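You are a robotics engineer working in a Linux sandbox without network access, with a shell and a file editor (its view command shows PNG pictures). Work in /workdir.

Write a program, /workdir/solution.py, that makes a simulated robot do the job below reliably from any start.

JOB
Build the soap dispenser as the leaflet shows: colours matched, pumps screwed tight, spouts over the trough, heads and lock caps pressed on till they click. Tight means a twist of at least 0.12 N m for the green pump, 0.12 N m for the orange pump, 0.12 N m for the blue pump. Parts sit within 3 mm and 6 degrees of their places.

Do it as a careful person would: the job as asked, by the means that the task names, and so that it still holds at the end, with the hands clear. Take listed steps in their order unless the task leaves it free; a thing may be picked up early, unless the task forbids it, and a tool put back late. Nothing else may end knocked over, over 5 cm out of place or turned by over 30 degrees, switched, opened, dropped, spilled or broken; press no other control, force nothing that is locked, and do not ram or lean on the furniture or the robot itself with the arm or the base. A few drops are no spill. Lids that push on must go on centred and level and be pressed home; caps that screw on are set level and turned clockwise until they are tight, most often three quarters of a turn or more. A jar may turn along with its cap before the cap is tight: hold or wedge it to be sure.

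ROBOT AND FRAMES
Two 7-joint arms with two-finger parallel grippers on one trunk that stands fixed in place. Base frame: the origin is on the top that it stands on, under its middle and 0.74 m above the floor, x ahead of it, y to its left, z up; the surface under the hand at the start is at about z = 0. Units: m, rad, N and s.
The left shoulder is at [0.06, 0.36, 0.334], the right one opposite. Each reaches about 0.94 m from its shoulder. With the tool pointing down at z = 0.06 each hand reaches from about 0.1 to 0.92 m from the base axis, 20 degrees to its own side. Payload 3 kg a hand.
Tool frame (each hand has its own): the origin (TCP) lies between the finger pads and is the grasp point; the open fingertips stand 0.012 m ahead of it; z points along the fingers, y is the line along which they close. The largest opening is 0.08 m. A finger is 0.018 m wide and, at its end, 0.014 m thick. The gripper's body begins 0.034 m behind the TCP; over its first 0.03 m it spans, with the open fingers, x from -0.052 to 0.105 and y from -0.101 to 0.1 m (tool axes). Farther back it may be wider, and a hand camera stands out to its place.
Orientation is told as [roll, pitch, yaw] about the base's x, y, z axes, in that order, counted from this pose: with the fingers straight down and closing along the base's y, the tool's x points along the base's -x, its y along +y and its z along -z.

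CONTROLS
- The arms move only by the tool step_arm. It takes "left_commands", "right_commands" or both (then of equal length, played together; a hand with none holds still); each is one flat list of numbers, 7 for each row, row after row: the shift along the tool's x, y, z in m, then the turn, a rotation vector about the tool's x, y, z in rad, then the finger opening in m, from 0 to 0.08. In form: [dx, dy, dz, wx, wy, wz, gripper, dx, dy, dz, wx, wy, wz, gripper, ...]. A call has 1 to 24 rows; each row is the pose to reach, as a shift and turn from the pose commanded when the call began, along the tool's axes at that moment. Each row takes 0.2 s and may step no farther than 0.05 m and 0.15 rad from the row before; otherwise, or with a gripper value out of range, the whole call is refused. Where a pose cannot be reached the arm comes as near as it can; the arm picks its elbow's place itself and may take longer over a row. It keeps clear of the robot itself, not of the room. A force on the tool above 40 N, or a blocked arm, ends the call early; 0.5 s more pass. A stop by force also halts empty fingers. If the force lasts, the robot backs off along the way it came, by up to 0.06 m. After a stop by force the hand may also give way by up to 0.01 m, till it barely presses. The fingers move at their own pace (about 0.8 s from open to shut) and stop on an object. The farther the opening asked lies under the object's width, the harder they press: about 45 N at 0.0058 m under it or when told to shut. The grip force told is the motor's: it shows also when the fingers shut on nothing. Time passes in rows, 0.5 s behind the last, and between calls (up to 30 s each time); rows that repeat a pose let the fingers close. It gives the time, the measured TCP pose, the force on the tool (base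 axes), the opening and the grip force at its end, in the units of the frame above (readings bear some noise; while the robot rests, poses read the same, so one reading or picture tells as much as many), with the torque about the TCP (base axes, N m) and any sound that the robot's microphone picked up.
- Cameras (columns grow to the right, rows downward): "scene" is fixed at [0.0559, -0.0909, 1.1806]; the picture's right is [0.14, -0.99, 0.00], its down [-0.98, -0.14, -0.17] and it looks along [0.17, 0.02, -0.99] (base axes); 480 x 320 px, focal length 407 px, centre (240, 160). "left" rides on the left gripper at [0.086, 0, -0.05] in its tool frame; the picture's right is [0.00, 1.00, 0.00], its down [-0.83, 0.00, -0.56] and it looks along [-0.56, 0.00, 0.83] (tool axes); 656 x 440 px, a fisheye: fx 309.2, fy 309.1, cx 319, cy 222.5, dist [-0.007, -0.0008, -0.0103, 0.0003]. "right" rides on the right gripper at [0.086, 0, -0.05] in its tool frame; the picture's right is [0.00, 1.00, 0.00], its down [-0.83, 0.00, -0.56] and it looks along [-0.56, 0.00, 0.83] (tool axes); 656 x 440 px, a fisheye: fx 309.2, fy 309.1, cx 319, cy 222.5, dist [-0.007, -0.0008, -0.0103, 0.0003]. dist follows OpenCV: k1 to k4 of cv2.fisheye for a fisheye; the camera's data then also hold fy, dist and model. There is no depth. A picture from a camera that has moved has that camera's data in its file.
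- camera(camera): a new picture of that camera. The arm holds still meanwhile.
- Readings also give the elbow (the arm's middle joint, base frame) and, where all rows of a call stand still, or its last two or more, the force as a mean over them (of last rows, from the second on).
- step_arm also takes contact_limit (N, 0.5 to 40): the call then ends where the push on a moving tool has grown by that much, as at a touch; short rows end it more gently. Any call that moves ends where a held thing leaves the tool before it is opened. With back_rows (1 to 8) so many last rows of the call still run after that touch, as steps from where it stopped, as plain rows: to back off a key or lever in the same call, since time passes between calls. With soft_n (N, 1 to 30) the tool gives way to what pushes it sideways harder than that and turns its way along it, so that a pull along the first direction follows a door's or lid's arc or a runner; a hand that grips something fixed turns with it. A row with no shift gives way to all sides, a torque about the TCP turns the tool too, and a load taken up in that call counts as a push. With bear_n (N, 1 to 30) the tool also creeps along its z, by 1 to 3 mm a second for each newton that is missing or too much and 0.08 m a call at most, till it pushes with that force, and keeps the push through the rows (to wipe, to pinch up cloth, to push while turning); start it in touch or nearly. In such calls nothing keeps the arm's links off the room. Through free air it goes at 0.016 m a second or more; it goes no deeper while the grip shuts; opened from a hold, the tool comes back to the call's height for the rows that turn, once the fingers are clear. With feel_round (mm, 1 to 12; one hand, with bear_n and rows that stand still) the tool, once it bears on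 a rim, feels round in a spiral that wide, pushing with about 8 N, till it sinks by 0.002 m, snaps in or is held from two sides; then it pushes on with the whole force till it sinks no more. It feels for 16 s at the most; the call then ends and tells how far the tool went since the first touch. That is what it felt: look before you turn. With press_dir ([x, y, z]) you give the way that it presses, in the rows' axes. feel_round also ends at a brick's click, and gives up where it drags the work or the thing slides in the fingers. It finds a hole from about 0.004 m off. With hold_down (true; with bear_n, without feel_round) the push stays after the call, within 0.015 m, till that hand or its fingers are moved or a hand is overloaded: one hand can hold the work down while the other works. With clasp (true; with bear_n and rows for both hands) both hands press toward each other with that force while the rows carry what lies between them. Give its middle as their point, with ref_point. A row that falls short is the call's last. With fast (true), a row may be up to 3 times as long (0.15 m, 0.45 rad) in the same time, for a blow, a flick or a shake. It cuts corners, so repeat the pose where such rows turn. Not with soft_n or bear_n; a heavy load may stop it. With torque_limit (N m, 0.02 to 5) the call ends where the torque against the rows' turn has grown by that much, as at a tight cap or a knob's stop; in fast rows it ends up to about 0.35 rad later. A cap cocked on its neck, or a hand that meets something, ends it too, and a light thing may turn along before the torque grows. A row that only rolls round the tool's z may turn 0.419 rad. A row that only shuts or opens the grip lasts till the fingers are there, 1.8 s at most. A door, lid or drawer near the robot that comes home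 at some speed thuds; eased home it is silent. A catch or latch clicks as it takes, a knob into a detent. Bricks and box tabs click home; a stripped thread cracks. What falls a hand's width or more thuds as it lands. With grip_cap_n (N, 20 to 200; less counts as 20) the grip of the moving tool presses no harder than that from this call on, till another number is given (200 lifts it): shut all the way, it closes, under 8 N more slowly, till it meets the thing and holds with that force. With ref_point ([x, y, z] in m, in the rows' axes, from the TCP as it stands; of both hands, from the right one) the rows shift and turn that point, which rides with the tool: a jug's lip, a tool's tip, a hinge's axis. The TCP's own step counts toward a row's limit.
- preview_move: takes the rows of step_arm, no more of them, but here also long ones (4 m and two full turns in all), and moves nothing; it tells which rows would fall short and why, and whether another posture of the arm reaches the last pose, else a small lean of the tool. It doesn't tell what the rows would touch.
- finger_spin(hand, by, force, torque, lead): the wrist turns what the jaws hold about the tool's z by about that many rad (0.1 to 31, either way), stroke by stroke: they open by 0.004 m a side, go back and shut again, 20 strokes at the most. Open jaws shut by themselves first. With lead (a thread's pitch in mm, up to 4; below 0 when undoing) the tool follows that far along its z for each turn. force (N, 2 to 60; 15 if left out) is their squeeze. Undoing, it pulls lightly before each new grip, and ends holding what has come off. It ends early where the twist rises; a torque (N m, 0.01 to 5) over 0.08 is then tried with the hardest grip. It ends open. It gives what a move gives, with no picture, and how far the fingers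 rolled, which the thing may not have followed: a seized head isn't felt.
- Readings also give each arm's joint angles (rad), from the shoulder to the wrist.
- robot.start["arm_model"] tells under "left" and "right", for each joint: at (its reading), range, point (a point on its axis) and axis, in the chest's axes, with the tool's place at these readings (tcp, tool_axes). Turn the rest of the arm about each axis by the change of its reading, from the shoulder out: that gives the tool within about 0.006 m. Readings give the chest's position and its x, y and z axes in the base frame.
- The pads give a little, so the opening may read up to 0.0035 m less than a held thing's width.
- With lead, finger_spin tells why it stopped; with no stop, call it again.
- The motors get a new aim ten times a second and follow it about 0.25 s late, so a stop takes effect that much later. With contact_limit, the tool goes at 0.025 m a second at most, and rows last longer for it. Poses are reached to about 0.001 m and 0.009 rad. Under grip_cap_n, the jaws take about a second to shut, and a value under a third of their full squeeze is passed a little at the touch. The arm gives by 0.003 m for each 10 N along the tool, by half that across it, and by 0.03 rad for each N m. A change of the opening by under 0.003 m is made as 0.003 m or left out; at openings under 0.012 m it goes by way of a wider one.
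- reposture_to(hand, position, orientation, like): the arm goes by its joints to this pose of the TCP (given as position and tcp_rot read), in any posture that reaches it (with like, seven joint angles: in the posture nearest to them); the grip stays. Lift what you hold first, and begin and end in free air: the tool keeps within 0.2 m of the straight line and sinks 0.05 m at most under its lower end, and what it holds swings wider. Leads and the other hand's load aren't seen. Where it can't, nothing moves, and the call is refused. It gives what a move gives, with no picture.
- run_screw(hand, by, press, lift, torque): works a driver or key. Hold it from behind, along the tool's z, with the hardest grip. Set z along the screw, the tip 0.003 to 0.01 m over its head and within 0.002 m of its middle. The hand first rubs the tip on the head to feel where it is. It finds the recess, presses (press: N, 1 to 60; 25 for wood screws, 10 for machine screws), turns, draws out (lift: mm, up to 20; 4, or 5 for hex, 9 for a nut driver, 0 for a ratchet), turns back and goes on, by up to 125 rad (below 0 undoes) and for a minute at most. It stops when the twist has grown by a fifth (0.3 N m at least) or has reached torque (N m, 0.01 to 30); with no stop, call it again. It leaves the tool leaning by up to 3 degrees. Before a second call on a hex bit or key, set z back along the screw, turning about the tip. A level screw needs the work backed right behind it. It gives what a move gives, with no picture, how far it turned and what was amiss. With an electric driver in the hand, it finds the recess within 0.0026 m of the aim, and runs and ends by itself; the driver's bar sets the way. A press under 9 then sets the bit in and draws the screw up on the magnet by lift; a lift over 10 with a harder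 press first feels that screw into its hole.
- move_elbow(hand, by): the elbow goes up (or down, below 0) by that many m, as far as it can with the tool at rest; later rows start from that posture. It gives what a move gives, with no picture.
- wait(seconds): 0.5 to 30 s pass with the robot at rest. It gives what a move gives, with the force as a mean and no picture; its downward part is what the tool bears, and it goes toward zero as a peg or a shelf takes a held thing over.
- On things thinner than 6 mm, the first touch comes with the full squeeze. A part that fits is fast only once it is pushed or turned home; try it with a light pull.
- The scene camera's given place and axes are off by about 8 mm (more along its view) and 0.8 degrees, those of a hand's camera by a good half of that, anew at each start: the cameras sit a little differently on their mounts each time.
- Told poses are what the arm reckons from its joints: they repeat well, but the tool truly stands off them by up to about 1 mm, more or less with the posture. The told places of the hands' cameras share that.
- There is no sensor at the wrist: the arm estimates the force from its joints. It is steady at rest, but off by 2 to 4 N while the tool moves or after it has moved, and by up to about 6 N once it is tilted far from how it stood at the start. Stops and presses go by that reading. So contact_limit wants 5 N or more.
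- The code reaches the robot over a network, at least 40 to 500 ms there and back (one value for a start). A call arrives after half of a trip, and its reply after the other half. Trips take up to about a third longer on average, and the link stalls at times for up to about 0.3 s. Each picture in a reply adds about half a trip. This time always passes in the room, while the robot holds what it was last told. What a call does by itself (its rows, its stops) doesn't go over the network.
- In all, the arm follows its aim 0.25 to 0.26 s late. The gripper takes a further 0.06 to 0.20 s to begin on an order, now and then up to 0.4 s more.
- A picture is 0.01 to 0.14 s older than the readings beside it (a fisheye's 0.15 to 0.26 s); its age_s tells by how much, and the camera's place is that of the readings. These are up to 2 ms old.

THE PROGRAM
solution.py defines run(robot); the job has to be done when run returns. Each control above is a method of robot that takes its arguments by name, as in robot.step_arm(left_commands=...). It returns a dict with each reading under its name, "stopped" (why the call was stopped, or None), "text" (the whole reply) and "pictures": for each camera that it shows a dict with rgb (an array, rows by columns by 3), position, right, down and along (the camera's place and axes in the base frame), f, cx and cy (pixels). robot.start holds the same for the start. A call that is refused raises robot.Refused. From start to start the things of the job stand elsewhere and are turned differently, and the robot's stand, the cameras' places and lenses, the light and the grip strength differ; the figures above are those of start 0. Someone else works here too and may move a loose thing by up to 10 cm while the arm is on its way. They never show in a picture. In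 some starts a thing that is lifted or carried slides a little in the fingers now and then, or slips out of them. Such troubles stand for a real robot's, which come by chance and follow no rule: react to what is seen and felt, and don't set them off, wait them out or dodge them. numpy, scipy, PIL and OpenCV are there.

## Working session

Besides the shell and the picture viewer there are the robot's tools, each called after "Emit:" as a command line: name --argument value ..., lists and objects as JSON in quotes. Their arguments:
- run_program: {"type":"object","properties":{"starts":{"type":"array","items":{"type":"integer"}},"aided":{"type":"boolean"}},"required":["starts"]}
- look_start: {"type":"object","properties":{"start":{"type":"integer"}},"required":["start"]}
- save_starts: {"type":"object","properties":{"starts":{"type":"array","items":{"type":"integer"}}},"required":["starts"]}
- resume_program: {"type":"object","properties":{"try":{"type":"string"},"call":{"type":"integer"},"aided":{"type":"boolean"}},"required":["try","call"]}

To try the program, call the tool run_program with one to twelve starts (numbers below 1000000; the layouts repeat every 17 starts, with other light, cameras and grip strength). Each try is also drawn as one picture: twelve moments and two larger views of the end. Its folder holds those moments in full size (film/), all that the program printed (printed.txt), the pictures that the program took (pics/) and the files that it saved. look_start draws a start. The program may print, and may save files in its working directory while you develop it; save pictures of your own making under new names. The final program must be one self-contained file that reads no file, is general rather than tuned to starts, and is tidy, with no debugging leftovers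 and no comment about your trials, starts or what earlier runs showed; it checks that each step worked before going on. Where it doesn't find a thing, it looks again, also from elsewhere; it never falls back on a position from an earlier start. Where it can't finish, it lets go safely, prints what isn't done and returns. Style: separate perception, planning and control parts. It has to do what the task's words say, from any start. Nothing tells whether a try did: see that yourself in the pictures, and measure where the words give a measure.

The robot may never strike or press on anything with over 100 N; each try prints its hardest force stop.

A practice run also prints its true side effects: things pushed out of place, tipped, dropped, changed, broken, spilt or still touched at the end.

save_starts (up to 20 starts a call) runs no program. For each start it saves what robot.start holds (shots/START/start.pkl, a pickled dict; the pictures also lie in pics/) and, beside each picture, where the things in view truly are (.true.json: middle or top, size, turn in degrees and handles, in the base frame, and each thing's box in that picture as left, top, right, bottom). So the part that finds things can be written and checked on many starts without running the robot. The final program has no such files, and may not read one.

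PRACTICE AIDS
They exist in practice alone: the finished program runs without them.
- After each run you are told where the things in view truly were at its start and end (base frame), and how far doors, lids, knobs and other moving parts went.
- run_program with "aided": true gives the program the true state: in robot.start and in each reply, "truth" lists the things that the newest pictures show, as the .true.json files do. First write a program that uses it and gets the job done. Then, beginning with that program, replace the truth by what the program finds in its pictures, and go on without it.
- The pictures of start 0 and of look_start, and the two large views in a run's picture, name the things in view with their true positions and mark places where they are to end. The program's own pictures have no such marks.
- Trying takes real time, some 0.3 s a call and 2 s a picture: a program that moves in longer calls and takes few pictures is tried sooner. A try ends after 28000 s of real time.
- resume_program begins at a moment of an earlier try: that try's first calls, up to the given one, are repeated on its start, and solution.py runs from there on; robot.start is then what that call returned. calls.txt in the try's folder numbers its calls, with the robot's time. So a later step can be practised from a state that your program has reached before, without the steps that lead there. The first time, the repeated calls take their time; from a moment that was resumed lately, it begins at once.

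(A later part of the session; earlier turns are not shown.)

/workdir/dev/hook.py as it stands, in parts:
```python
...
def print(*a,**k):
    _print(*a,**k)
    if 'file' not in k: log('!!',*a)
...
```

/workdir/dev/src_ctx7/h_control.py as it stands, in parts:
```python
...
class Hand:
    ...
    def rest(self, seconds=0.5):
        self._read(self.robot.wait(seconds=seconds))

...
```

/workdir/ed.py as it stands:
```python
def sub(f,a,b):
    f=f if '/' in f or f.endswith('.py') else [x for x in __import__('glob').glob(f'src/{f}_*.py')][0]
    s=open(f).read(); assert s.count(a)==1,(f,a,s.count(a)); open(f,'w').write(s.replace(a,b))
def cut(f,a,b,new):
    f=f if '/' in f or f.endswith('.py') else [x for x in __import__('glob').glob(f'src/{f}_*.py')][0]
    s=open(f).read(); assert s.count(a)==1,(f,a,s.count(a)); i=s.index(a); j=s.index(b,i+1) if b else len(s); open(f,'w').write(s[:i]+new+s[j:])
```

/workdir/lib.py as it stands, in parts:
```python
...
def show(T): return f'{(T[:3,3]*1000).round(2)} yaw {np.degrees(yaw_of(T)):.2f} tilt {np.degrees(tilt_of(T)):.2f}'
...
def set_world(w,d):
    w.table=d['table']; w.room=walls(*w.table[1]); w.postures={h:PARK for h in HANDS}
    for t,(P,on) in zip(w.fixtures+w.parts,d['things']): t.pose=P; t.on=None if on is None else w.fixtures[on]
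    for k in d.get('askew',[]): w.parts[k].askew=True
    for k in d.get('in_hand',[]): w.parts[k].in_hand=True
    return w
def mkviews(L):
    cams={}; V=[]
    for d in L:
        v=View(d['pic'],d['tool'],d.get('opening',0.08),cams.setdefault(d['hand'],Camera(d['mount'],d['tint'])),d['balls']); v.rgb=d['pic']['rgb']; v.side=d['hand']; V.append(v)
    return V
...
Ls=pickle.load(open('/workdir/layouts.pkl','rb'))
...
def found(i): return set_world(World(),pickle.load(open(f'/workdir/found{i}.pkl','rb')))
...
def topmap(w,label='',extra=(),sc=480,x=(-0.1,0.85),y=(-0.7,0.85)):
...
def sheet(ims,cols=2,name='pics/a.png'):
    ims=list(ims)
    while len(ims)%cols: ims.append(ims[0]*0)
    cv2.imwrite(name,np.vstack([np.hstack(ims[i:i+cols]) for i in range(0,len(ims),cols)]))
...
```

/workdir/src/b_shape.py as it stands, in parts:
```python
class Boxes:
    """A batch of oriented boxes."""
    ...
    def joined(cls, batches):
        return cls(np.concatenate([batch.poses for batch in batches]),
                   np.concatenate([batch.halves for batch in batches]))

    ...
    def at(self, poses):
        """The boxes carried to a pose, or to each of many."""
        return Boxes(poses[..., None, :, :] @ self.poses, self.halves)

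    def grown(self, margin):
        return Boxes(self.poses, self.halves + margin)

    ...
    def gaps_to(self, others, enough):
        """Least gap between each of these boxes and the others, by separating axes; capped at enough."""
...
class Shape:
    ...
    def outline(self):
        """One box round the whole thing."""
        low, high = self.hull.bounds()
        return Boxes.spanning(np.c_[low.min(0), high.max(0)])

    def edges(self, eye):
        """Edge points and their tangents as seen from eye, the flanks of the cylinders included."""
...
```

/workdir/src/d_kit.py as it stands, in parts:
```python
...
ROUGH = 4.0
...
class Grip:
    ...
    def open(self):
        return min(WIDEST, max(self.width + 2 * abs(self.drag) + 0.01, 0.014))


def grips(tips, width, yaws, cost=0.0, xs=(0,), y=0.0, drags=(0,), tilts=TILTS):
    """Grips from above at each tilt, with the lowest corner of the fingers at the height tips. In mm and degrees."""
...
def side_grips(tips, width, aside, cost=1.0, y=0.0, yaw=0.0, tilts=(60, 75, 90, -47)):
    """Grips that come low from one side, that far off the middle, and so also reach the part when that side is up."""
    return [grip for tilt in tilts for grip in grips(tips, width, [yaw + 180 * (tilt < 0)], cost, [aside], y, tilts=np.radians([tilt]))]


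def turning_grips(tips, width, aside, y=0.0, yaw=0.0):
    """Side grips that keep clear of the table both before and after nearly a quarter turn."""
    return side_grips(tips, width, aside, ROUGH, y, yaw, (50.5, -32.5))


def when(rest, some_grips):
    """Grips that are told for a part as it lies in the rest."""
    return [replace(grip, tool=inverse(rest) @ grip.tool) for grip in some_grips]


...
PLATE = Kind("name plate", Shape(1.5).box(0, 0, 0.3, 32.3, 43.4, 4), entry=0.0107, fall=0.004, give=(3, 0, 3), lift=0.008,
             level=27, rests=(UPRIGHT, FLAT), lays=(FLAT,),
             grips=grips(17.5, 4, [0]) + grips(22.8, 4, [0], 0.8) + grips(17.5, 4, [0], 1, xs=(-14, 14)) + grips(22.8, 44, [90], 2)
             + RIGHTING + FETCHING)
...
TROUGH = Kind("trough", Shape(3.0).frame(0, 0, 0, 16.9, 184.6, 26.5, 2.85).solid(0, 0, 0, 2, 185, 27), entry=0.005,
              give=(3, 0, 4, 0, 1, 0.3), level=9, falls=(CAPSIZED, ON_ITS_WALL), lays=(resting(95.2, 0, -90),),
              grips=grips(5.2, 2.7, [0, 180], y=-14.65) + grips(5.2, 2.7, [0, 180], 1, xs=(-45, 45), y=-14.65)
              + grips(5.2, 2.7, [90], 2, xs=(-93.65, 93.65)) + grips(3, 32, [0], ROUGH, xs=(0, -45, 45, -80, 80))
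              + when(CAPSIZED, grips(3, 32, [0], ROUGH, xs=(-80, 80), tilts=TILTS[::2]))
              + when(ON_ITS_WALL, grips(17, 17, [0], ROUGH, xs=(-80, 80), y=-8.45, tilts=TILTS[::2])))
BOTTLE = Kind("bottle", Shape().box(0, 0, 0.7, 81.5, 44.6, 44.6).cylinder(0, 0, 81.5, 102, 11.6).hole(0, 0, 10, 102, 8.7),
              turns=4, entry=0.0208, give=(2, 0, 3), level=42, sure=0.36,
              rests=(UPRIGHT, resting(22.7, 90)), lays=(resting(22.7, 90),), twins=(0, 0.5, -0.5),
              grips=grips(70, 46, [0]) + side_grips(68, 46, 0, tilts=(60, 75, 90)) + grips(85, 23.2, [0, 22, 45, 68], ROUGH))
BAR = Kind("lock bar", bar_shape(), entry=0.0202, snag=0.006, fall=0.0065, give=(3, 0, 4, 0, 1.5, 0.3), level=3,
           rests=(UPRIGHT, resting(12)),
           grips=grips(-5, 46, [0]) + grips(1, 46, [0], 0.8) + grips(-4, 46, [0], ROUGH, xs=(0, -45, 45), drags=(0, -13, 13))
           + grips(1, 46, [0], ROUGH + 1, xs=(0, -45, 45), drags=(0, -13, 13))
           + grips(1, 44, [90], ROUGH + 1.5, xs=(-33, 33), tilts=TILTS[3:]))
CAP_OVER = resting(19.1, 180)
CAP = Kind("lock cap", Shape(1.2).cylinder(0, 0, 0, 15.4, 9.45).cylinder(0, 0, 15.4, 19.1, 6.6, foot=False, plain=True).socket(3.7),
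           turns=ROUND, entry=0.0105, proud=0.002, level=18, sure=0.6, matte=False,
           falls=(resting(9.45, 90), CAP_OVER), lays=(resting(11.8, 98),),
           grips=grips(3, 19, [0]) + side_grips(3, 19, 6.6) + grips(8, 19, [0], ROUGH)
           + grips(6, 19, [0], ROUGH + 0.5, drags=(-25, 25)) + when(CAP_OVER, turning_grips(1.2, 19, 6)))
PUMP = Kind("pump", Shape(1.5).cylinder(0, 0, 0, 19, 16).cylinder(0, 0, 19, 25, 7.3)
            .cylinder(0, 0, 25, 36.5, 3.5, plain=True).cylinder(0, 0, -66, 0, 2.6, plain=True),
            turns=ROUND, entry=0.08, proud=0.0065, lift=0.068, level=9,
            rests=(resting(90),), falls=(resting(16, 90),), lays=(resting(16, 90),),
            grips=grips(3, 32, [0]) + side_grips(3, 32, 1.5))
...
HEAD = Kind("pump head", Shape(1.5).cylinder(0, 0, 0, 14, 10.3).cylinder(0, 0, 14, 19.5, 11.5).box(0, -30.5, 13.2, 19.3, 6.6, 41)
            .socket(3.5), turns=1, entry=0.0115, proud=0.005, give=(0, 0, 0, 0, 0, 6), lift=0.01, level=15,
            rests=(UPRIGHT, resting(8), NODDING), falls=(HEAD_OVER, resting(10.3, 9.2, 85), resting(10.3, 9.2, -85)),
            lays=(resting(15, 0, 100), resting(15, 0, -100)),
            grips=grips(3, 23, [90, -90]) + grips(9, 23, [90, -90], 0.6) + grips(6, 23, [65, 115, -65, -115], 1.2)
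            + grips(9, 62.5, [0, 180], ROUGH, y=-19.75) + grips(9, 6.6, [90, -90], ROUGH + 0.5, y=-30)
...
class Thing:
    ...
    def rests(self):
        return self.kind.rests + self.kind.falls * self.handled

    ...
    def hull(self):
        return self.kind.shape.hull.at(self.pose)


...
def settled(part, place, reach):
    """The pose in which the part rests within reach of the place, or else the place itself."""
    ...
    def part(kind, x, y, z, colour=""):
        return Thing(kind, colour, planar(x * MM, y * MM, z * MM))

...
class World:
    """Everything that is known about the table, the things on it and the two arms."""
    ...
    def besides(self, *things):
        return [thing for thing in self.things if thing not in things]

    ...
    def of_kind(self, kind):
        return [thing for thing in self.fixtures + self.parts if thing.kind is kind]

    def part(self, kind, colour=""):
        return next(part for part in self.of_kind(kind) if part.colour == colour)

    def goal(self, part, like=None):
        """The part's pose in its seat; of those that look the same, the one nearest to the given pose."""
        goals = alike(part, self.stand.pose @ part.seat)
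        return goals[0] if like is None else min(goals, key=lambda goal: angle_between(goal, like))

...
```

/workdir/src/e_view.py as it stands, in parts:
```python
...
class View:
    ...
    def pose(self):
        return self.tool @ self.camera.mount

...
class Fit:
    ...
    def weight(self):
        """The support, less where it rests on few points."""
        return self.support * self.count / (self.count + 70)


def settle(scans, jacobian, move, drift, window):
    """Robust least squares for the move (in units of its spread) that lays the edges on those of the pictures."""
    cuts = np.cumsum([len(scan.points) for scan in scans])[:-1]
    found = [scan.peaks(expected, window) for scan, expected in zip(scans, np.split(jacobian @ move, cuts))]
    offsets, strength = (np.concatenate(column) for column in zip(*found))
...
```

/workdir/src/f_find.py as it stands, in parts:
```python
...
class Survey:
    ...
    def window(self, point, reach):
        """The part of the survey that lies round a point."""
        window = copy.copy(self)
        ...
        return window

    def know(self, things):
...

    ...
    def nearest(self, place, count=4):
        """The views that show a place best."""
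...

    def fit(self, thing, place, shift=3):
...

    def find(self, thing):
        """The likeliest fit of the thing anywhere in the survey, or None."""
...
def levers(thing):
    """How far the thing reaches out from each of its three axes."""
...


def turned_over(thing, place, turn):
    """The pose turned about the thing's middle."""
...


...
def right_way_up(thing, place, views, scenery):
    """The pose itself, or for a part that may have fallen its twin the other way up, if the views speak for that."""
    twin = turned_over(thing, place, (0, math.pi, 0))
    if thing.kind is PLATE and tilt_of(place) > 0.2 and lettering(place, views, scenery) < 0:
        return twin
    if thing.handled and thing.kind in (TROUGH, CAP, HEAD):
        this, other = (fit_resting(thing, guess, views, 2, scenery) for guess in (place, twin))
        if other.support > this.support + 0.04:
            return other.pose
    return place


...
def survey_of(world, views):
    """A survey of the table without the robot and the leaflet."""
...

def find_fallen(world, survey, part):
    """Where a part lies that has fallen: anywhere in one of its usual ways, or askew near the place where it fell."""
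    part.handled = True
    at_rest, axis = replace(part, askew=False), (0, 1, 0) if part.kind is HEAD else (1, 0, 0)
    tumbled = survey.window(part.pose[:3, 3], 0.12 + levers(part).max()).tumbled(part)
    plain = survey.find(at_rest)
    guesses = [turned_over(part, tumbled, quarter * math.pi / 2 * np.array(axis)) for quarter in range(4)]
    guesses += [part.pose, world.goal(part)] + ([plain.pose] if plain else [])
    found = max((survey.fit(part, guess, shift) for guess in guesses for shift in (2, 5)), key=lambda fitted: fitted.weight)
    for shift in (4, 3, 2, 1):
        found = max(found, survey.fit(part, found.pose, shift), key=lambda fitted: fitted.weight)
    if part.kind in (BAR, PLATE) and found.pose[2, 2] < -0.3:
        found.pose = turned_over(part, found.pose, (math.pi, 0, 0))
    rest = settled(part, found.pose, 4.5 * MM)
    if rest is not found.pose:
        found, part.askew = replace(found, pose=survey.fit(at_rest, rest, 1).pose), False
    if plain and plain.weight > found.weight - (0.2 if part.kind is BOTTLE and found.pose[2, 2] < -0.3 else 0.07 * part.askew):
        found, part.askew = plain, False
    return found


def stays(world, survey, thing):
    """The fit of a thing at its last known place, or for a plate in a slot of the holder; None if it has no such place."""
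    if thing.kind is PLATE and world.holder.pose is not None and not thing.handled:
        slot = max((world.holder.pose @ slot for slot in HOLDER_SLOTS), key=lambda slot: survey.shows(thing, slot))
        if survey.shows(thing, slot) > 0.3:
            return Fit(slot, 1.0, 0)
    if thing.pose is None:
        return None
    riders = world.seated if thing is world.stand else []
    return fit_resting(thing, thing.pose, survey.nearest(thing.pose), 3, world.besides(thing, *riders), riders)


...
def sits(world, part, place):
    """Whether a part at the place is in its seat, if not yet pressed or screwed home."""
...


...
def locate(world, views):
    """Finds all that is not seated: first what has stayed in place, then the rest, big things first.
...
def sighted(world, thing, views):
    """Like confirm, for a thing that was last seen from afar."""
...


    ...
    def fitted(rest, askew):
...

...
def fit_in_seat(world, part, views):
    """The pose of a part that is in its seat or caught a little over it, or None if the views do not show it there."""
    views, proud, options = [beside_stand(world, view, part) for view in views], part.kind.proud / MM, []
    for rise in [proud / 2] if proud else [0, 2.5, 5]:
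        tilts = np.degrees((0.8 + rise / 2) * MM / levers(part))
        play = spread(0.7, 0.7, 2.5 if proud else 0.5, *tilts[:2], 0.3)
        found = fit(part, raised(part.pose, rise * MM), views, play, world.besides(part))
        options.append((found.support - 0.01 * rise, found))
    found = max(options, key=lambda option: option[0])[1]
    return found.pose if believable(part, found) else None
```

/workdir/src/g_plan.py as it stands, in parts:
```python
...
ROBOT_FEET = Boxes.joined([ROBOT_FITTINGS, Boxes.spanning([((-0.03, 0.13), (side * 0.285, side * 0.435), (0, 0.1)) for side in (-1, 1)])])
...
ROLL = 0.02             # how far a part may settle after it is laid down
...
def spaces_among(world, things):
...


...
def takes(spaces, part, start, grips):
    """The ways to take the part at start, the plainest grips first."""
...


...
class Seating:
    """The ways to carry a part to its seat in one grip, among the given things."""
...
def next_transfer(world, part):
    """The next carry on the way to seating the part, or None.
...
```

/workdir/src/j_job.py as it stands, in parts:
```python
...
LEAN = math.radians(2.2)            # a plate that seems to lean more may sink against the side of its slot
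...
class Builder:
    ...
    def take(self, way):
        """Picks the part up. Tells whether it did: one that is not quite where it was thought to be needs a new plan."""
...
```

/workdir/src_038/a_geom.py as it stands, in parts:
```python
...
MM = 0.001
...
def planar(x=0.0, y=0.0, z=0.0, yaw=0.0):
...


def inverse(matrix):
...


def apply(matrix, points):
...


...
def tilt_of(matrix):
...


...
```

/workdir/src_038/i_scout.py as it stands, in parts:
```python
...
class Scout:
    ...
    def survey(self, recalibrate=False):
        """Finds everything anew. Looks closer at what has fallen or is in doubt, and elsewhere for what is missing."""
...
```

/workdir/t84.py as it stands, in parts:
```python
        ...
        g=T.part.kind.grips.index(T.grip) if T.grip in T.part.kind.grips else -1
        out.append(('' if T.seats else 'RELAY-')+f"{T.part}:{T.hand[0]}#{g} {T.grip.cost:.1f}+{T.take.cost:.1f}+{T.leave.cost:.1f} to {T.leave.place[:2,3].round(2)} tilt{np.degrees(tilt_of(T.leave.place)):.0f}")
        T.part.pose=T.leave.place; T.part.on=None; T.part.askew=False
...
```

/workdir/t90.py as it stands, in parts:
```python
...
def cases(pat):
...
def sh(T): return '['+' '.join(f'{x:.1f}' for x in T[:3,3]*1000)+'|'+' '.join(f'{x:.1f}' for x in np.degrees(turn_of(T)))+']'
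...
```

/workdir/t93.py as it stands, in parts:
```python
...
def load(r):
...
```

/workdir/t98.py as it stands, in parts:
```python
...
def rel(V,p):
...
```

```bash
cd /workdir && cat > e1.py <<'E'
from ed import *
cut('d','def turning_grips(','def when(','''def turning_grips(tips, width, aside, y=0.0, yaw=0.0):
    """Side grips that keep clear of the table before and after nearly a quarter turn. Higher tips allow more tilt."""
    return side_grips(tips, width, aside, ROUGH, y, yaw, (49.4 + tips, -31.4 - tips))


''')
E
python3 e1.py; cat > t106.py <<'E'
# synthetic falls: layout:part:rest[:seed]
from lib import *
def prepare(i,k):
    w=found(i)
    if i in (6,13):
        for c,P in zip(w.of_kind(CAP),[P for n,c,P in Ls[i] if n=='lock cap']): c.pose=P
    for p in w.parts[:k]: p.pose=w.goal(p); p.on=w.stand
    return w
for a in sys.argv[1:]:
    i,k,r,*s=map(int,a.split(':')); w=prepare(i,k); p=w.parts[k]; p.handled=True; p.on=None; rng=np.random.default_rng(s[0] if s else i)
    others=Boxes.joined([ROBOT_FEET]+[t.hull for t in w.besides(p)])
    while True:
        p.pose=planar(rng.uniform(0.15,0.6),rng.uniform(-0.5,0.5),0,rng.uniform(-3.14,3.14))@p.rests[r]
        if p.kind.shape.outline.at(p.pose).gaps_to(others,0.1)[0]>0.02: break
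    out=[]; t=time.time(); print(a,p,p.pose[:2,3].round(2),end=' ')
    for _ in range(5):
        T=next_transfer(w,p)
        if not T: out.append('NONE'); break
        g=T.part.kind.grips.index(T.grip) if T.grip in T.part.kind.grips else -1
        out.append(('SEAT ' if T.seats else '')+(str(T.part) if T.part is not p else '')+f"{T.hand[0]}#{g} {T.grip.cost:.1f}+{T.take.cost:.1f}+{T.leave.cost:.1f}"+('' if T.seats else f" to {T.leave.place[:2,3].round(2)} tilt{np.degrees(tilt_of(T.leave.place)):.0f}"))
        T.part.pose=settled(T.part,T.leave.place,ROLL); T.part.on=None; T.part.askew=False
        if T.seats and T.part is p: break
    print(' | '.join(out),f'{time.time()-t:.0f}s',flush=True)
E
(timeout 560 python3 t106.py 0:13:3 1:14:3 2:15:4 3:13:5 4:14:3 5:15:3 0:8:1 1:9:1 2:8:2 3:9:2 4:8:1 0:1:1 1:2:1 > o1.txt 2>&1 &
timeout 560 python3 t106.py 0:4:1 1:5:1 2:6:1 3:5:1 0:10:1 1:11:1 2:12:1 3:11:1 0:3:1 1:3:2 2:3:1 3:3:1 > o2.txt 2>&1; wait); cat o1.txt o2.txt
```

```text
0:13:3 green pump head [0.42 0.23] l#149 4.9+0.6+1.4 to [0.42 0.17] tilt100 | l#147 4.9+0.9+0.6 to [0.42 0.13] tilt0 | SEAT l#0 0.0+0.2+0.1 7s
1:14:3 orange pump head [0.38 0.45] l#151 4.9+0.7+1.2 to [0.3  0.58] tilt100 | l#145 4.9+0.9+2.5 to [0.34 0.62] tilt0 | SEAT l#5 0.9+0.2+0.3 12s
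2:15:4 blue pump head [0.19 0.1 ] NONE 5s
3:13:5 green pump head [0.34 0.09] blue pump headr#-1 5.2+1.0+0.2 to [ 0.38 -0.75] tilt0 | l#145 4.9+0.9+0.6 to [0.3  0.01] tilt0 | SEAT l#9 0.0+0.2+0.1 9s
4:14:3 orange pump head [0.19 0.11] l#149 4.9+1.0+0.3 to [0.42 0.25] tilt100 | r#147 4.9+0.9+0.9 to [ 0.58 -0.59] tilt0 | SEAT r#10 0.3+0.1+0.2 8s
5:15:3 blue pump head [0.51 0.31] r#151 4.9+0.6+0.6 to [ 0.58 -0.45] tilt100 | r#144 5.4+1.3+1.3 to [ 0.58 -0.45] tilt0 | SEAT r#3 0.6+0.2+0.2 11s
0:8:1 lock cap [0.42 0.23] SEAT l#12 2.2+0.3+0.2 4s
1:9:1 lock cap [0.38 0.45] NONE 4s
2:8:2 lock cap [0.19 0.1 ] r#41 4.9+0.6+0.8 to [ 0.54 -0.41] tilt98 | SEAT r#12 2.2+0.4+0.2 8s
3:9:2 lock cap [ 0.2  -0.11] blue pump headr#-1 5.2+1.0+0.1 to [0.3  0.01] tilt0 | r#41 4.9+0.7+0.7 to [0.46 0.01] tilt98 | SEAT l#12 2.2+0.7+0.4 13s
4:8:1 lock cap [0.19 0.11] SEAT r#10 3.0+0.7+0.4 3s
0:1:1 orange name plate [ 0.54 -0.47] lock barl#0 0.0+0.1+0.3 to [0.58 0.45] tilt0 | r#74 4.5+0.3+0.9 to [ 0.58 -0.51] tilt90 | r#46 2.2+0.6+0.4 to [ 0.58 -0.51] tilt0 | SEAT r#1 0.3+0.3+0.4 16s
1:2:1 blue name plate [ 0.58 -0.19] lock barr#0 0.0+0.3+2.3 to [ 0.38 -0.34] tilt0 | r#45 2.2+0.8+0.5 to [ 0.5  -0.18] tilt0 | SEAT r#0 0.0+0.1+0.4 17s
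0:4:1 green bottle [0.42 0.23] lock barl#0 0.0+0.1+1.7 to [0.38 0.45] tilt0 | SEAT l#6 0.9+0.3+0.4 5s
1:5:1 orange bottle [ 0.58 -0.19] lock barr#0 0.0+0.3+2.3 to [ 0.38 -0.34] tilt0 | r#6 0.9+0.6+0.4 to [ 0.54 -0.18] tilt0 | SEAT r#0 0.0+0.1+0.2 6s
2:6:1 blue bottle [0.43 0.47] l#8 1.2+0.3+0.2 to [0.42 0.27] tilt0 | SEAT l#0 0.0+0.4+0.1 5s
3:5:1 orange bottle [0.34 0.09] lock capl#-1 5.1+0.9+0.2 to [0.58 0.13] tilt0 | blue pump headr#-1 5.2+1.0+0.3 to [ 0.38 -0.75] tilt0 | l#8 1.2+0.1+0.4 to [0.5  0.01] tilt0 | SEAT l#0 0.0+0.1+0.1 17s
0:10:1 green pump [0.42 0.23] SEAT l#8 1.2+0.3+0.3 1s
1:11:1 orange pump [0.38 0.45] NONE 4s
2:12:1 blue pump [0.19 0.1 ] SEAT r#9 2.6+0.6+0.2 2s
3:11:1 orange pump [0.34 0.09] blue pump headr#-1 5.2+1.1+0.3 to [0.5  0.01] tilt0 | SEAT r#8 1.2+0.3+0.3 10s
0:3:1 trough [0.59 0.19] lock barl#0 0.0+0.1+0.3 to [0.58 0.45] tilt0 | r#117 4.0+0.3+0.7 to [0.38 0.13] tilt90 | SEAT l#0 0.0+0.4+0.2 19s
1:3:2 trough [ 0.58 -0.19] lock barr#0 0.0+0.3+2.3 to [ 0.38 -0.34] tilt0 | l#71 3.2+0.6+0.3 to [0.42 0.7 ] tilt90 | SEAT l#49 1.6+1.9+2.7 38s
2:3:1 trough [0.32 0.47] lock barl#0 0.0+0.3+0.3 to [0.58 0.59] tilt0 | l#123 4.3+1.4+0.3 to [0.58 0.31] tilt90 | SEAT l#56 2.3+0.9+0.4 14s
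3:3:1 trough [0.28 0.24] blue pump headr#-1 5.2+1.1+0.1 to [ 0.38 -0.75] tilt0 | r#122 4.0+0.3+0.8 to [0.22 0.13] tilt90 | l#65 2.3+0.7+0.2 to [0.58 0.25] tilt0 | SEAT l#4 0.6+0.4+0.7 71s
```

```bash
cd /workdir && cat > t107.py <<'E'
from lib import *
exec(open('t106.py').read().split('for a in sys.argv')[0])
ims=[]
for a in sys.argv[1:]:
    i,k,r,*s=map(int,a.split(':')); w=prepare(i,k); p=w.parts[k]; p.handled=True; p.on=None; rng=np.random.default_rng(s[0] if s else i)
    others=Boxes.joined([ROBOT_FEET]+[t.hull for t in w.besides(p)])
    while True:
        p.pose=planar(rng.uniform(0.15,0.6),rng.uniform(-0.5,0.5),0,rng.uniform(-3.14,3.14))@p.rests[r]
        if p.kind.shape.outline.at(p.pose).gaps_to(others,0.1)[0]>0.02: break
    sp=spaces_among(w,w.besides(p)); S=Seating(w,p,w.besides(p))
    print(a,[(t.hand[0],p.kind.grips.index(t.grip),round(t.take.cost,1),bool(S.leave(t.hand,t.grip))) for t in takes(sp,p,p.pose,p.kind.grips)])
    ims.append(topmap(w,a,[(p.hull.grown(0.01),(0,0,255))],sc=400))
sheet(ims,3)
E
python3 t107.py 2:15:4 1:9:1 1:11:1
```

```text
2:15:4 []
1:9:1 []
1:11:1 []
```

View /workdir/pics/a.png

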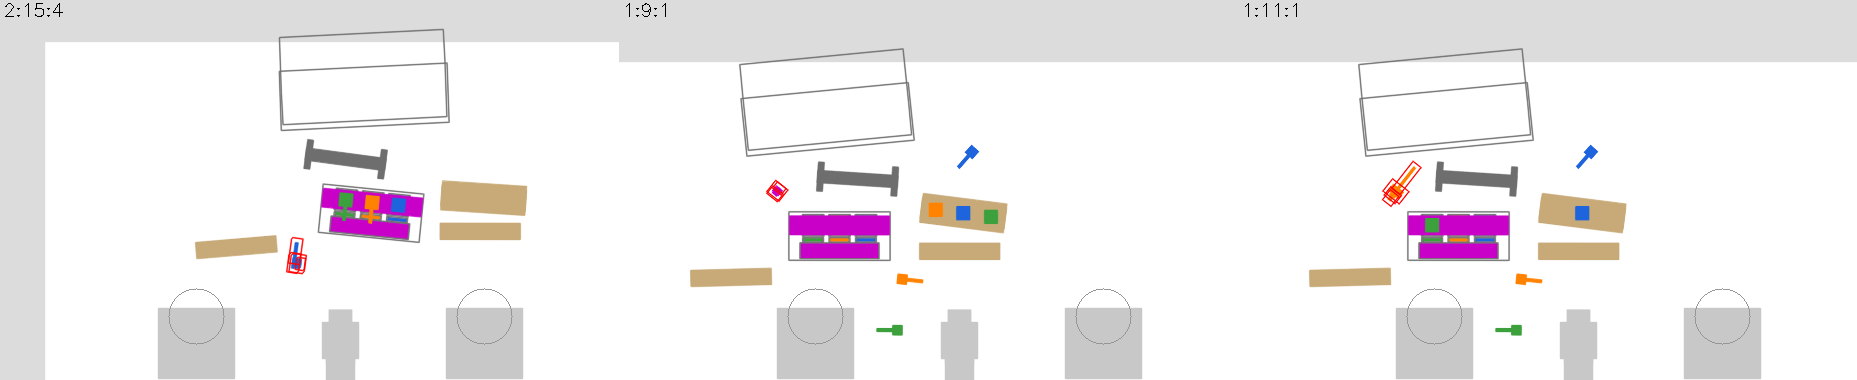

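```bash
cd /workdir && cat > t108.py <<'E'
# find_fallen on logged surveys
from lib import *
import re
MID={BOTTLE:(0,0,.051),PLATE:(0,0,.016),BAR:(0,0,.003),TROUGH:(0,0,.0085),PUMP:(0,0,-.0146),HEAD:(0,-.0205,.01),CAP:(0,0,.0097)}
NM={BOTTLE:'square bottle',TROUGH:'drip trough'}
def tr(D,p):
    n=f'{p.colour} {NM.get(p.kind,p.kind.name)}'.strip(); o=[]
    for d in D[::-1]:
        o=[(np.array(t['centre'])-apply(p.pose,MID[p.kind]),t) for t in d.get('truth') or [] if t['name']==n]
        if o: break
    if not o: return ''
    e,t=min(o,key=lambda x:np.linalg.norm(x[0])); return f"T{(e*1000).round(1).tolist()} tilt{t['tilt']}/{np.degrees(tilt_of(p.pose)):.0f}"
if __name__=='__main__':
  for f in sorted(sum((glob.glob(f'runs/{a}.pkl') for a in sys.argv[1:]),[])):
    d=pickle.load(open(f,'rb'))
    if not d['before']['askew']: continue
    w=set_world(World(),d['before']); V=mkviews(d['views']); t=time.time()
    for k in d['before']['askew']: w.parts[k].handled=True
    db=locate(w,V)
    for k in d['before']['askew']:
        p=w.parts[k]; print(f[5:-4],p,show(p.pose),'askew' if p.askew else '',p.on,tr(d['views'],p),[str(x) for x in db],f'{time.time()-t:.0f}s',flush=True)
E
cat > t109.py <<'E'
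from t98 import *
for r,n,w,p,V,ok,rest in cases(sys.argv[1]):
    s=sighted(w,w.stand,V); P=fit_in_seat(w,p,V)
    good=P is not None and sits(w,p,P) and (p.kind is not PLATE or tilt_of(P)<LEAN)
    t=rel(V,p)
    if not good or ok!='True' or not t.endswith('tilt0'): print(r,n,len(V),str(p)[:9],ok[0],s,good,P is not None and sh(inverse(p.pose)@P),t,flush=True)
E
(timeout 570 python3 t108.py '038_*/locate*' > o1.txt 2>&1 & timeout 570 python3 t109.py '038_*' > o2.txt 2>&1; wait); cat o1.txt o2.txt
```

```text
038_start63/locate3 blue name plate [ 275.03 -306.14   10.2 ] yaw 94.72 tilt 0.00  stand T[1.0, 1.1, -0.2] tilt0/0 [] 16s
038_start63/locate4 blue bottle [ 312.12 -303.04   10.2 ] yaw -85.20 tilt 0.00  stand T[-0.1, 0.0, -0.2] tilt0/0 [] 22s
038_start64/locate3 orange name plate [284.46 167.46  10.2 ] yaw 92.34 tilt 0.00  stand T[0.5, 0.5, -0.2] tilt1/0 [] 15s
038_start65/locate3 orange name plate [298.89 141.83  10.2 ] yaw 87.03 tilt 0.00  stand T[0.1, -0.8, -0.2] tilt0/0 [] 26s
038_start65/locate4 blue bottle [542.07 553.58  22.7 ] yaw 81.79 tilt 90.00  None T[-0.5, -0.3, 0.3] tilt90/90 [] 24s
038_start65/locate5 blue bottle [542.26 553.26  22.7 ] yaw 81.58 tilt 90.00  None T[-0.7, 0.2, 0.3] tilt90/90 [] 25s
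038_start66/locate3 green name plate [ 280.16 -106.48   13.76] yaw -101.20 tilt 70.25 askew None T[-0.9, 0.4, -1.2] tilt66/70 [] 20s
038_start66/locate4 trough [ 269.51 -170.83    6.68] yaw -101.22 tilt 1.37 askew None T[-1.7, -1.2, 3.8] tilt0/1 [] 25s
038_start66/locate5 trough [ 266.57 -175.8     3.22] yaw 78.75 tilt 85.47 askew None T[9.7, 1.1, 17.1] tilt1/85 [] 32s
038_start66/locate6 trough [ 268.01 -174.95    8.93] yaw -101.12 tilt 1.25 askew None T[-0.2, 1.9, 3.6] tilt1/1 [] 27s
038_start66/locate7 trough [ 268.29 -173.02   31.71] yaw 78.90 tilt 173.13 askew None T[-1.2, 0.5, -2.3] tilt1/173 [] 27s
038_start66/locate8 blue pump head [ 113.86 -111.46    0.  ] yaw -41.45 tilt 0.00  None T[-0.3, 0.8, 0.0] tilt0/0 [] 41s
038_start67/locate3 trough [293.86 255.48  13.22] yaw -94.61 tilt 3.58 askew None T[0.7, -0.3, -0.7] tilt1/4 [] 18s
038_start68/locate3 trough [ 250.43 -109.54   10.2 ] yaw -97.75 tilt 0.00  stand T[-0.4, 0.5, 0.3] tilt0/0 [] 17s
038_start69/locate3 orange name plate [257.76 303.    -5.1 ] yaw -87.03 tilt 6.82 askew None T[-18.9, -1.3, 7.2] tilt112/7 [] 18s
038_start69/locate4 orange name plate [254.39 302.99  17.86] yaw 93.76 tilt 94.00 askew None T[-1.5, 0.2, 1.3] tilt112/94 [] 18s
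038_start69/locate5 orange name plate [ 298.11 -258.03    2.  ] yaw -90.09 tilt 90.00  None T[1.9, -2.0, -0.0] tilt90/90 [] 22s
038_start69/locate6 orange name plate [ 302.35 -257.51    2.  ] yaw -89.06 tilt 90.00  None T[2.6, -1.2, -0.0] tilt90/90 ['green pump'] 18s
038_start71/locate3 orange name plate [ 271.1  -279.35   10.2 ] yaw -93.33 tilt 0.00  stand T[1.9, -0.6, -0.2] tilt4/0 [] 24s
038_start71/locate4 blue name plate [183.96 166.74   2.  ] yaw -134.61 tilt 90.00  None T[-0.6, 0.0, -0.0] tilt90/90 [] 13s
038_start71/locate5 blue name plate [184.17 167.07   2.  ] yaw -134.67 tilt 90.00  None T[-0.8, -0.3, -0.0] tilt90/90 [] 10s
038_start71/locate6 trough [ 244.88 -277.58   31.92] yaw 86.21 tilt 175.54 askew None T[-1.5, 0.6, -4.4] tilt0/176 [] 17s
038_start71/locate7 trough [ 244.22 -276.59   10.2 ] yaw -93.36 tilt 0.00  stand T[-0.2, 1.6, 0.3] tilt0/0 [] 24s
038_start72/locate3 orange name plate [ 341.29 -122.71   14.07] yaw 86.67 tilt 1.45 askew None T[1.3, 2.7, -4.1] tilt0/1 [] 21s
63 60 3 blue name F True True [0.3 -0.1 -0.8|-0.1 0.2 0.0] T -0.6 -0.2 16 tilt0
63 90 1 green bot T True False [-0.5 -0.0 2.6|0.1 -0.5 -0.0] T 1.0 -1.0 51 tilt0
63 100 1 blue bott F True False [-1.0 -0.1 2.7|-0.0 -0.6 0.0] T 0.5 -0.5 51 tilt0
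64 53 3 orange na F True True [0.7 -0.6 -0.3|-0.1 0.5 0.3] T -0.3 0.5 16 tilt1
64 78 3 blue name T True True [-0.4 -0.4 -0.3|0.1 -0.4 0.1] T 0.7 0.2 16 tilt1
65 46 3 green nam T True False [0.3 -0.1 -0.7|4.8 0.3 0.1] T 0.5 -1.9 16 tilt6
65 53 3 orange na F True True [0.5 0.6 -0.4|0.6 0.2 0.1] T 0.5 -0.5 16 tilt0
66 62 3 green nam T True True [-0.5 0.3 -0.8|0.3 0.3 0.0] T -0.3 -0.3 16 tilt1
66 69 3 orange na T True True [1.0 -0.1 -0.3|0.8 0.9 0.0] T -0.1 -0.7 16 tilt1
66 83 3 trough F True True [0.7 -0.6 -0.2|0.5 0.1 -0.1] T 0.2 -1.1 9 tilt0
66 108 3 trough F True False [2.4 -0.2 2.1|0.8 -1.2 0.0] T 2.0 0.3 11 tilt1
67 69 3 trough F True False [-2.6 0.5 2.2|-1.4 1.3 0.1] T -1.9 1.3 11 tilt1
68 46 3 green nam T True False [0.8 -0.4 -0.7|-6.7 -0.1 -0.2] T -1.1 -1.9 16 tilt7
68 60 3 blue name T True True [-0.2 0.1 -0.1|1.2 -0.4 -0.0] T -0.1 0.6 16 tilt1
68 67 3 trough F True True [-0.7 -0.7 -0.5|-0.2 -0.1 -0.1] T -0.8 -0.9 9 tilt0
69 52 2 green nam T True False [0.2 -0.3 -0.5|2.6 -0.2 0.0] T 0.0 -1.5 16 tilt4
69 59 3 orange na F True False [-0.7 0.1 2.8|-0.9 -1.5 0.1] T -2.0 -15.5 8 tilt112
71 60 3 orange na F True False [-0.4 0.1 -0.4|3.5 -1.0 0.1] T 1.5 0.6 16 tilt4
71 139 3 blue name T True True [0.0 -0.4 0.7|-1.0 0.4 -0.0] T 0.6 -1.0 16 tilt1
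71 146 3 trough F True True [0.2 -0.4 0.2|1.3 0.0 0.1] T -0.0 -1.5 9 tilt0
71 170 3 trough F True True [-0.6 -0.3 -0.3|1.8 0.1 0.0] T -1.1 -0.5 9 tilt0
72 48 3 orange na F True True [-0.2 0.4 -0.4|0.6 -0.2 -0.3] T 0.5 -0.5 16 tilt0
73 41 3 green nam T True False [-0.4 -0.4 -0.7|-5.1 -1.3 -0.0] T -0.6 0.7 16 tilt5
73 55 3 blue name T True True [0.3 -0.0 -0.4|-1.5 0.2 0.1] T -0.1 0.4 16 tilt1
73 62 3 trough F True True [-0.8 0.2 -0.1|1.4 0.0 0.3] T -0.6 0.4 9 tilt0
74 41 3 green nam F True True [0.8 -0.3 -0.4|-0.7 0.8 -0.0] T -1.4 0.4 16 tilt0
74 90 1 green bot T True False [-0.7 -0.1 2.8|0.3 0.3 -0.1] T -0.1 -0.6 51 tilt0
74 95 1 orange bo T True False [-1.2 0.2 2.6|-0.2 0.9 -0.1] T 0.2 0.4 51 tilt0
```

```bash
cd /workdir && cat > e1.py <<'E'
from ed import *
sub('f','''    for rise in [proud / 2] if proud else [0, 2.5, 5]:''','''    for rise in [proud / 2] if proud or part.kind is BOTTLE else [0, 2.5, 5]:''')
sub('e','''        return self.support * self.count / (self.count + 70)
''','''        return self.support * self.count / (self.count + 70)

    @property
    def evidence(self):
        """How many more points agree than would by chance; for comparing ways of lying that show different edges."""
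        return self.count * (self.support - 0.3)
''')
sub('f','''        if other.support > this.support + 0.04:''','''        if other.evidence > 1.15 * max(this.evidence, 10):''')
cut('f','def find_fallen(','def stays(','''def find_fallen(world, survey, part):
    """Where a part lies that has fallen: anywhere in one of its usual ways, or askew near the place where it fell."""
    def merit(fitted):
        sunken = apply(fitted.pose, part.kind.shape.points)[:, 2].min() < -3 * MM
        return fitted.evidence * (0.7 if sunken or part.kind is BOTTLE and fitted.pose[2, 2] < -0.3 else 1)

    part.handled = True
    at_rest, axis = replace(part, askew=False), np.array((0, 1, 0) if part.kind is HEAD else (1, 0, 0))
    tumbled = survey.window(part.pose[:3, 3], 0.12 + levers(part).max()).tumbled(part)
    plain = survey.find(at_rest)
    guesses = [turned_over(part, tumbled, quarter * math.pi / 2 * axis) for quarter in range(4)]
    guesses += [part.pose, world.goal(part)] + ([plain.pose] if plain else [])
    found = max((survey.fit(part, guess, shift) for guess in guesses for shift in (2, 5)), key=merit)
    for shift in (4, 3, 2, 1):
        found = max(found, survey.fit(part, found.pose, shift), key=merit)
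    if part.kind in (BAR, PLATE) and found.pose[2, 2] < -0.3:
        found.pose = turned_over(part, found.pose, (math.pi, 0, 0))
    rest = settled(part, found.pose, 4.5 * MM)
    if rest is not found.pose:
        found, part.askew = replace(found, pose=survey.fit(at_rest, rest, 1).pose), False
    if plain and merit(plain) > merit(found) * (0.85 if part.askew else 1):
        found, part.askew = plain, False
    return found


''')
E
python3 e1.py; cat > t110.py <<'E'
# find_fallen alone on logged surveys
from t108 import *
fs=sorted(sum((glob.glob(f'runs/{a}.pkl') for a in sys.argv[2:]),[]))
for f in fs[int(sys.argv[1])%2::2] if sys.argv[1]!='a' else fs:
    d=pickle.load(open(f,'rb'))
    for k in d['before'].get('askew',[]):
        w=set_world(World(),d['after']); V=mkviews(d['views']); p=w.parts[k]; old=tr(d['views'],p); t=time.time()
        if not old: continue
        p.pose,p.on,p.askew=d['before']['things'][6+k][0],None,True
        S=survey_of(w,V); S.know(w.besides(p,w.leaflet,w.cradle)); F=find_fallen(w,S,p)
        p.pose=right_way_up(p,F.pose,S.nearest(F.pose),S.known)
        print(f[5:-4].replace('_start',':').replace('/locate',':'),str(p)[-5:],'A' if p.askew else '-','flip'*(p.pose is not F.pose),f'{F.support:.2f}/{F.count}',tr(d['views'],p),'| was',old,flush=True)
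E
(timeout 570 python3 t110.py 0 '03[378]_*/locate*' > o1.txt 2>&1 & timeout 570 python3 t110.py 1 '03[378]_*/locate*' > o2.txt 2>&1; wait); sort o1.txt o2.txt | tr -d ',' 
```

```text
033:47:3 plate - flip 0.92/704 T[-1.0 -0.0 -0.0] tilt90/90 | was T[-1.0 -0.0 -0.0] tilt90/90
033:47:4 plate - flip 0.83/723 T[-0.2 -1.0 -0.0] tilt90/90 | was T[-0.2 -1.0 -0.0] tilt90/90
033:47:9 plate - flip 0.81/566 T[-0.4 -0.7 -0.0] tilt90/90 | was T[-0.4 -0.7 -0.0] tilt90/90
033:48:3 ottle -  0.71/750 T[-0.6 -0.1 0.0] tilt0/0 | was T[-0.4 -0.2 -0.4] tilt0/0
033:48:4 ottle -  0.55/896 T[-0.4 -0.1 0.0] tilt0/0 | was T[-0.4 -0.1 0.0] tilt0/0
037:51:3 ottle -  0.68/747 T[-0.1 0.3 0.0] tilt0/0 | was T[-0.8 0.1 -0.4] tilt0/1
037:51:6 k bar -  0.92/1584 T[0.3 -0.7 0.0] tilt0/0 | was T[0.3 -0.7 0.0] tilt0/0
037:53:2 rough A  0.85/1160 T[-0.2 -0.3 -0.2] tilt0/2 | was T[0.1 -1.5 0.3] tilt0/0
037:54:10 plate A  0.73/379 T[8.8 -6.6 3.1] tilt0/91 | was T[8.9 -6.9 3.0] tilt0/92
037:54:11 plate A  0.72/378 T[8.8 -6.5 3.1] tilt0/91 | was T[8.8 -6.5 3.1] tilt0/91
037:54:12 k cap -  0.58/532 T[-0.4 1.2 0.3] tilt0/0 | was T[-0.4 1.2 0.3] tilt0/0
037:54:12 plate A  0.73/378 T[8.8 -6.5 3.1] tilt0/91 | was T[8.8 -6.5 3.1] tilt0/91
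037:54:13 plate A  0.68/348 T[9.3 -6.6 3.1] tilt0/91 | was T[9.2 -6.6 3.1] tilt0/91
037:54:14 plate A  0.69/342 T[9.3 -6.7 3.1] tilt0/92 | was T[9.5 -6.7 3.0] tilt0/92
037:54:15 k cap -  0.75/506 T[0.4 -0.1 0.3] tilt0/0 | was T[0.4 -0.1 0.3] tilt0/0
037:54:15 plate A  0.49/381 T[9.5 -6.6 3.2] tilt0/92 | was T[7.9 -6.4 4.2] tilt0/91
037:54:16 plate A  0.67/369 T[10.1 -6.6 2.6] tilt0/91 | was T[10.1 -6.7 2.7] tilt0/91
037:54:17 plate A  0.69/329 T[9.9 -6.9 2.8] tilt0/92 | was T[-0.2 -0.4 0.4] tilt0/2
037:54:18 plate A  0.58/348 T[-0.3 -0.3 0.5] tilt0/2 | was T[10.0 -7.1 2.7] tilt0/93
037:54:19  pump -  0.72/657 T[0.3 0.6 0.6] tilt0/0 | was T[0.3 0.6 0.6] tilt0/0
037:54:19 ottle -  0.49/980 T[0.4 0.5 0.0] tilt0/0 | was T[0.3 0.7 19.6] tilt0/179
037:54:19 plate A  0.67/372 T[9.6 -6.8 2.9] tilt0/92 | was T[9.4 -6.8 3.0] tilt0/92
037:54:20 ottle -  0.44/1057 T[0.2 0.3 0.0] tilt0/0 | was T[0.2 0.5 0.0] tilt0/0
037:54:20 plate A  0.72/341 T[9.1 -6.9 3.1] tilt0/92 | was T[9.2 -6.9 3.1] tilt0/92
037:54:21 plate A  0.71/339 T[9.2 -6.9 3.1] tilt0/91 | was T[9.2 -6.9 3.1] tilt0/91
037:54:22 ottle -  0.58/966 T[0.7 0.1 0.0] tilt0/0 | was T[0.5 -0.1 -0.4] tilt0/1
037:54:22 plate A  0.72/339 T[9.1 -6.9 3.1] tilt0/92 | was T[9.1 -7.0 3.2] tilt0/92
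037:54:23 ottle -  0.50/1041 T[0.3 0.4 0.0] tilt0/0 | was T[0.7 0.2 0.0] tilt0/0
037:54:23 plate A  0.65/368 T[9.7 -7.1 2.9] tilt0/93 | was T[9.2 -7.1 3.1] tilt0/92
037:54:24 plate A  0.65/363 T[9.6 -7.1 3.0] tilt0/93 | was T[9.6 -7.1 3.0] tilt0/92
037:54:25 plate A  0.72/380 T[9.2 -6.6 2.6] tilt0/91 | was T[9.2 -6.6 2.6] tilt0/91
037:54:5 plate A  0.75/379 T[-0.7 -0.8 -0.7] tilt0/2 | was T[-0.3 -0.5 -0.2] tilt0/0
037:54:9 ottle -  0.56/894 T[0.5 0.2 0.0] tilt0/0 | was T[0.5 0.2 0.0] tilt0/0
037:54:9 plate A flip 0.52/440 T[10.6 -7.2 1.9] tilt0/91 | was T[10.7 -7.6 1.7] tilt0/93
037:55:3 ottle -  0.51/1032 T[0.2 -0.3 0.0] tilt0/0 | was T[0.1 -0.5 0.0] tilt0/0
037:55:6 k cap -  0.62/457 T[-43.3 -315.4 0.3] tilt0/0 | was T[-43.3 -315.4 0.3] tilt0/0
037:58:2 plate A  0.71/599 T[-1.1 -0.1 0.2] tilt90/88 | was T[-1.1 -0.1 0.2] tilt90/89
037:59:10 k bar A  0.76/1409 T[-0.2 -0.1 0.7] tilt4/4 | was T[-0.1 0.1 0.6] tilt4/4
037:59:11 k bar A  0.84/1282 T[-0.3 0.0 0.9] tilt4/4 | was T[-0.3 0.0 0.9] tilt4/4
037:59:12 k bar A  0.90/1227 T[-0.1 0.3 0.7] tilt4/4 | was T[-0.1 0.3 0.7] tilt4/4
037:59:13 k bar A  0.85/1281 T[-0.3 0.0 0.9] tilt4/4 | was T[-0.4 0.2 0.2] tilt4/4
037:59:14 k bar A  0.80/1335 T[-0.5 0.3 0.2] tilt4/4 | was T[-0.5 0.3 0.2] tilt4/4
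037:59:15 k bar A  0.75/1231 T[-0.5 0.2 0.6] tilt4/5 | was T[-0.5 0.2 0.6] tilt4/5
037:59:16 k bar A  0.81/1169 T[-0.2 -0.2 0.6] tilt4/5 | was T[-0.2 -0.2 0.6] tilt4/5
037:59:17 k bar A  0.83/1212 T[-0.3 0.1 0.6] tilt4/4 | was T[-0.3 0.1 0.6] tilt4/4
037:59:18 k bar A  0.84/1207 T[-0.3 0.3 0.6] tilt4/4 | was T[-0.3 0.3 0.6] tilt4/4
037:59:19 k bar A  0.82/1222 T[-0.3 0.1 0.6] tilt4/4 | was T[-0.6 -0.0 0.5] tilt4/5
037:59:2 k bar A  0.81/1237 T[-0.4 0.1 0.6] tilt4/4 | was T[-0.4 -0.1 0.7] tilt4/4
037:59:20 k bar A  0.78/1303 T[-0.4 -0.1 0.9] tilt4/4 | was T[-0.3 -0.0 0.9] tilt4/4
037:59:21 k bar A  0.78/1273 T[-0.3 -0.0 0.9] tilt4/4 | was T[-0.3 -0.0 0.9] tilt4/4
037:59:22 k bar A  0.88/1252 T[-0.3 0.1 0.4] tilt4/4 | was T[-0.3 0.1 0.4] tilt4/4
037:59:23 k bar A  0.80/1256 T[-0.3 -0.1 0.4] tilt4/4 | was T[-0.3 -0.1 0.4] tilt4/4
037:59:24 k bar A  0.86/1219 T[-0.5 0.1 0.4] tilt4/5 | was T[-0.5 0.1 0.3] tilt4/5
037:59:25 k bar A  0.89/1241 T[-0.3 0.0 0.4] tilt4/5 | was T[-0.3 0.0 0.4] tilt4/5
037:59:3 k bar A  0.87/1187 T[-0.6 0.1 0.4] tilt4/4 | was T[-0.6 0.1 0.4] tilt4/4
037:59:4 k bar A  0.93/1176 T[-0.6 0.2 0.3] tilt4/4 | was T[-0.6 0.2 0.3] tilt4/4
037:59:5 k bar A  0.82/1343 T[-0.4 0.1 0.5] tilt4/4 | was T[-0.4 0.1 0.5] tilt4/4
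037:59:6 k bar A  0.82/1342 T[-0.4 0.1 0.5] tilt4/4 | was T[-0.4 0.3 0.4] tilt4/4
037:59:7 k bar A  0.80/1293 T[-0.3 -0.1 0.5] tilt4/5 | was T[-0.3 -0.1 0.5] tilt4/5
037:59:8 k bar A  0.76/1404 T[-0.2 -0.1 0.7] tilt4/4 | was T[-0.2 -0.2 0.7] tilt4/4
037:59:9 k bar A  0.85/1199 T[-0.2 0.1 0.7] tilt4/4 | was T[-0.2 -0.2 0.8] tilt4/4
037:60:13 plate -  0.83/720 T[0.3 -0.4 -0.0] tilt90/90 | was T[0.3 -0.4 -0.0] tilt90/90
037:60:19 plate - flip 0.91/636 T[-0.5 -0.6 -0.0] tilt90/90 | was T[-0.5 -0.6 -0.0] tilt90/90
037:60:24 k bar A  0.84/1608 T[0.7 -0.9 0.1] tilt177/4 | was T[0.7 -0.9 0.1] tilt177/4
037:60:26 k bar A  0.81/1302 T[0.9 -1.2 0.0] tilt177/3 | was T[0.9 -1.2 0.0] tilt177/3
037:60:28 k bar A  0.86/1574 T[1.1 -0.7 -0.3] tilt177/3 | was T[1.1 -0.7 -0.3] tilt177/3
037:60:3 plate - flip 0.71/618 T[-0.8 -0.6 -0.0] tilt90/90 | was T[-0.8 -0.5 -0.0] tilt90/90
037:60:31 k bar A  0.86/1335 T[0.8 -1.0 0.1] tilt177/3 | was T[0.8 -1.0 0.1] tilt177/3
037:60:4 plate - flip 0.81/674 T[0.5 0.1 -0.0] tilt90/90 | was T[0.5 0.1 -0.0] tilt90/90
```

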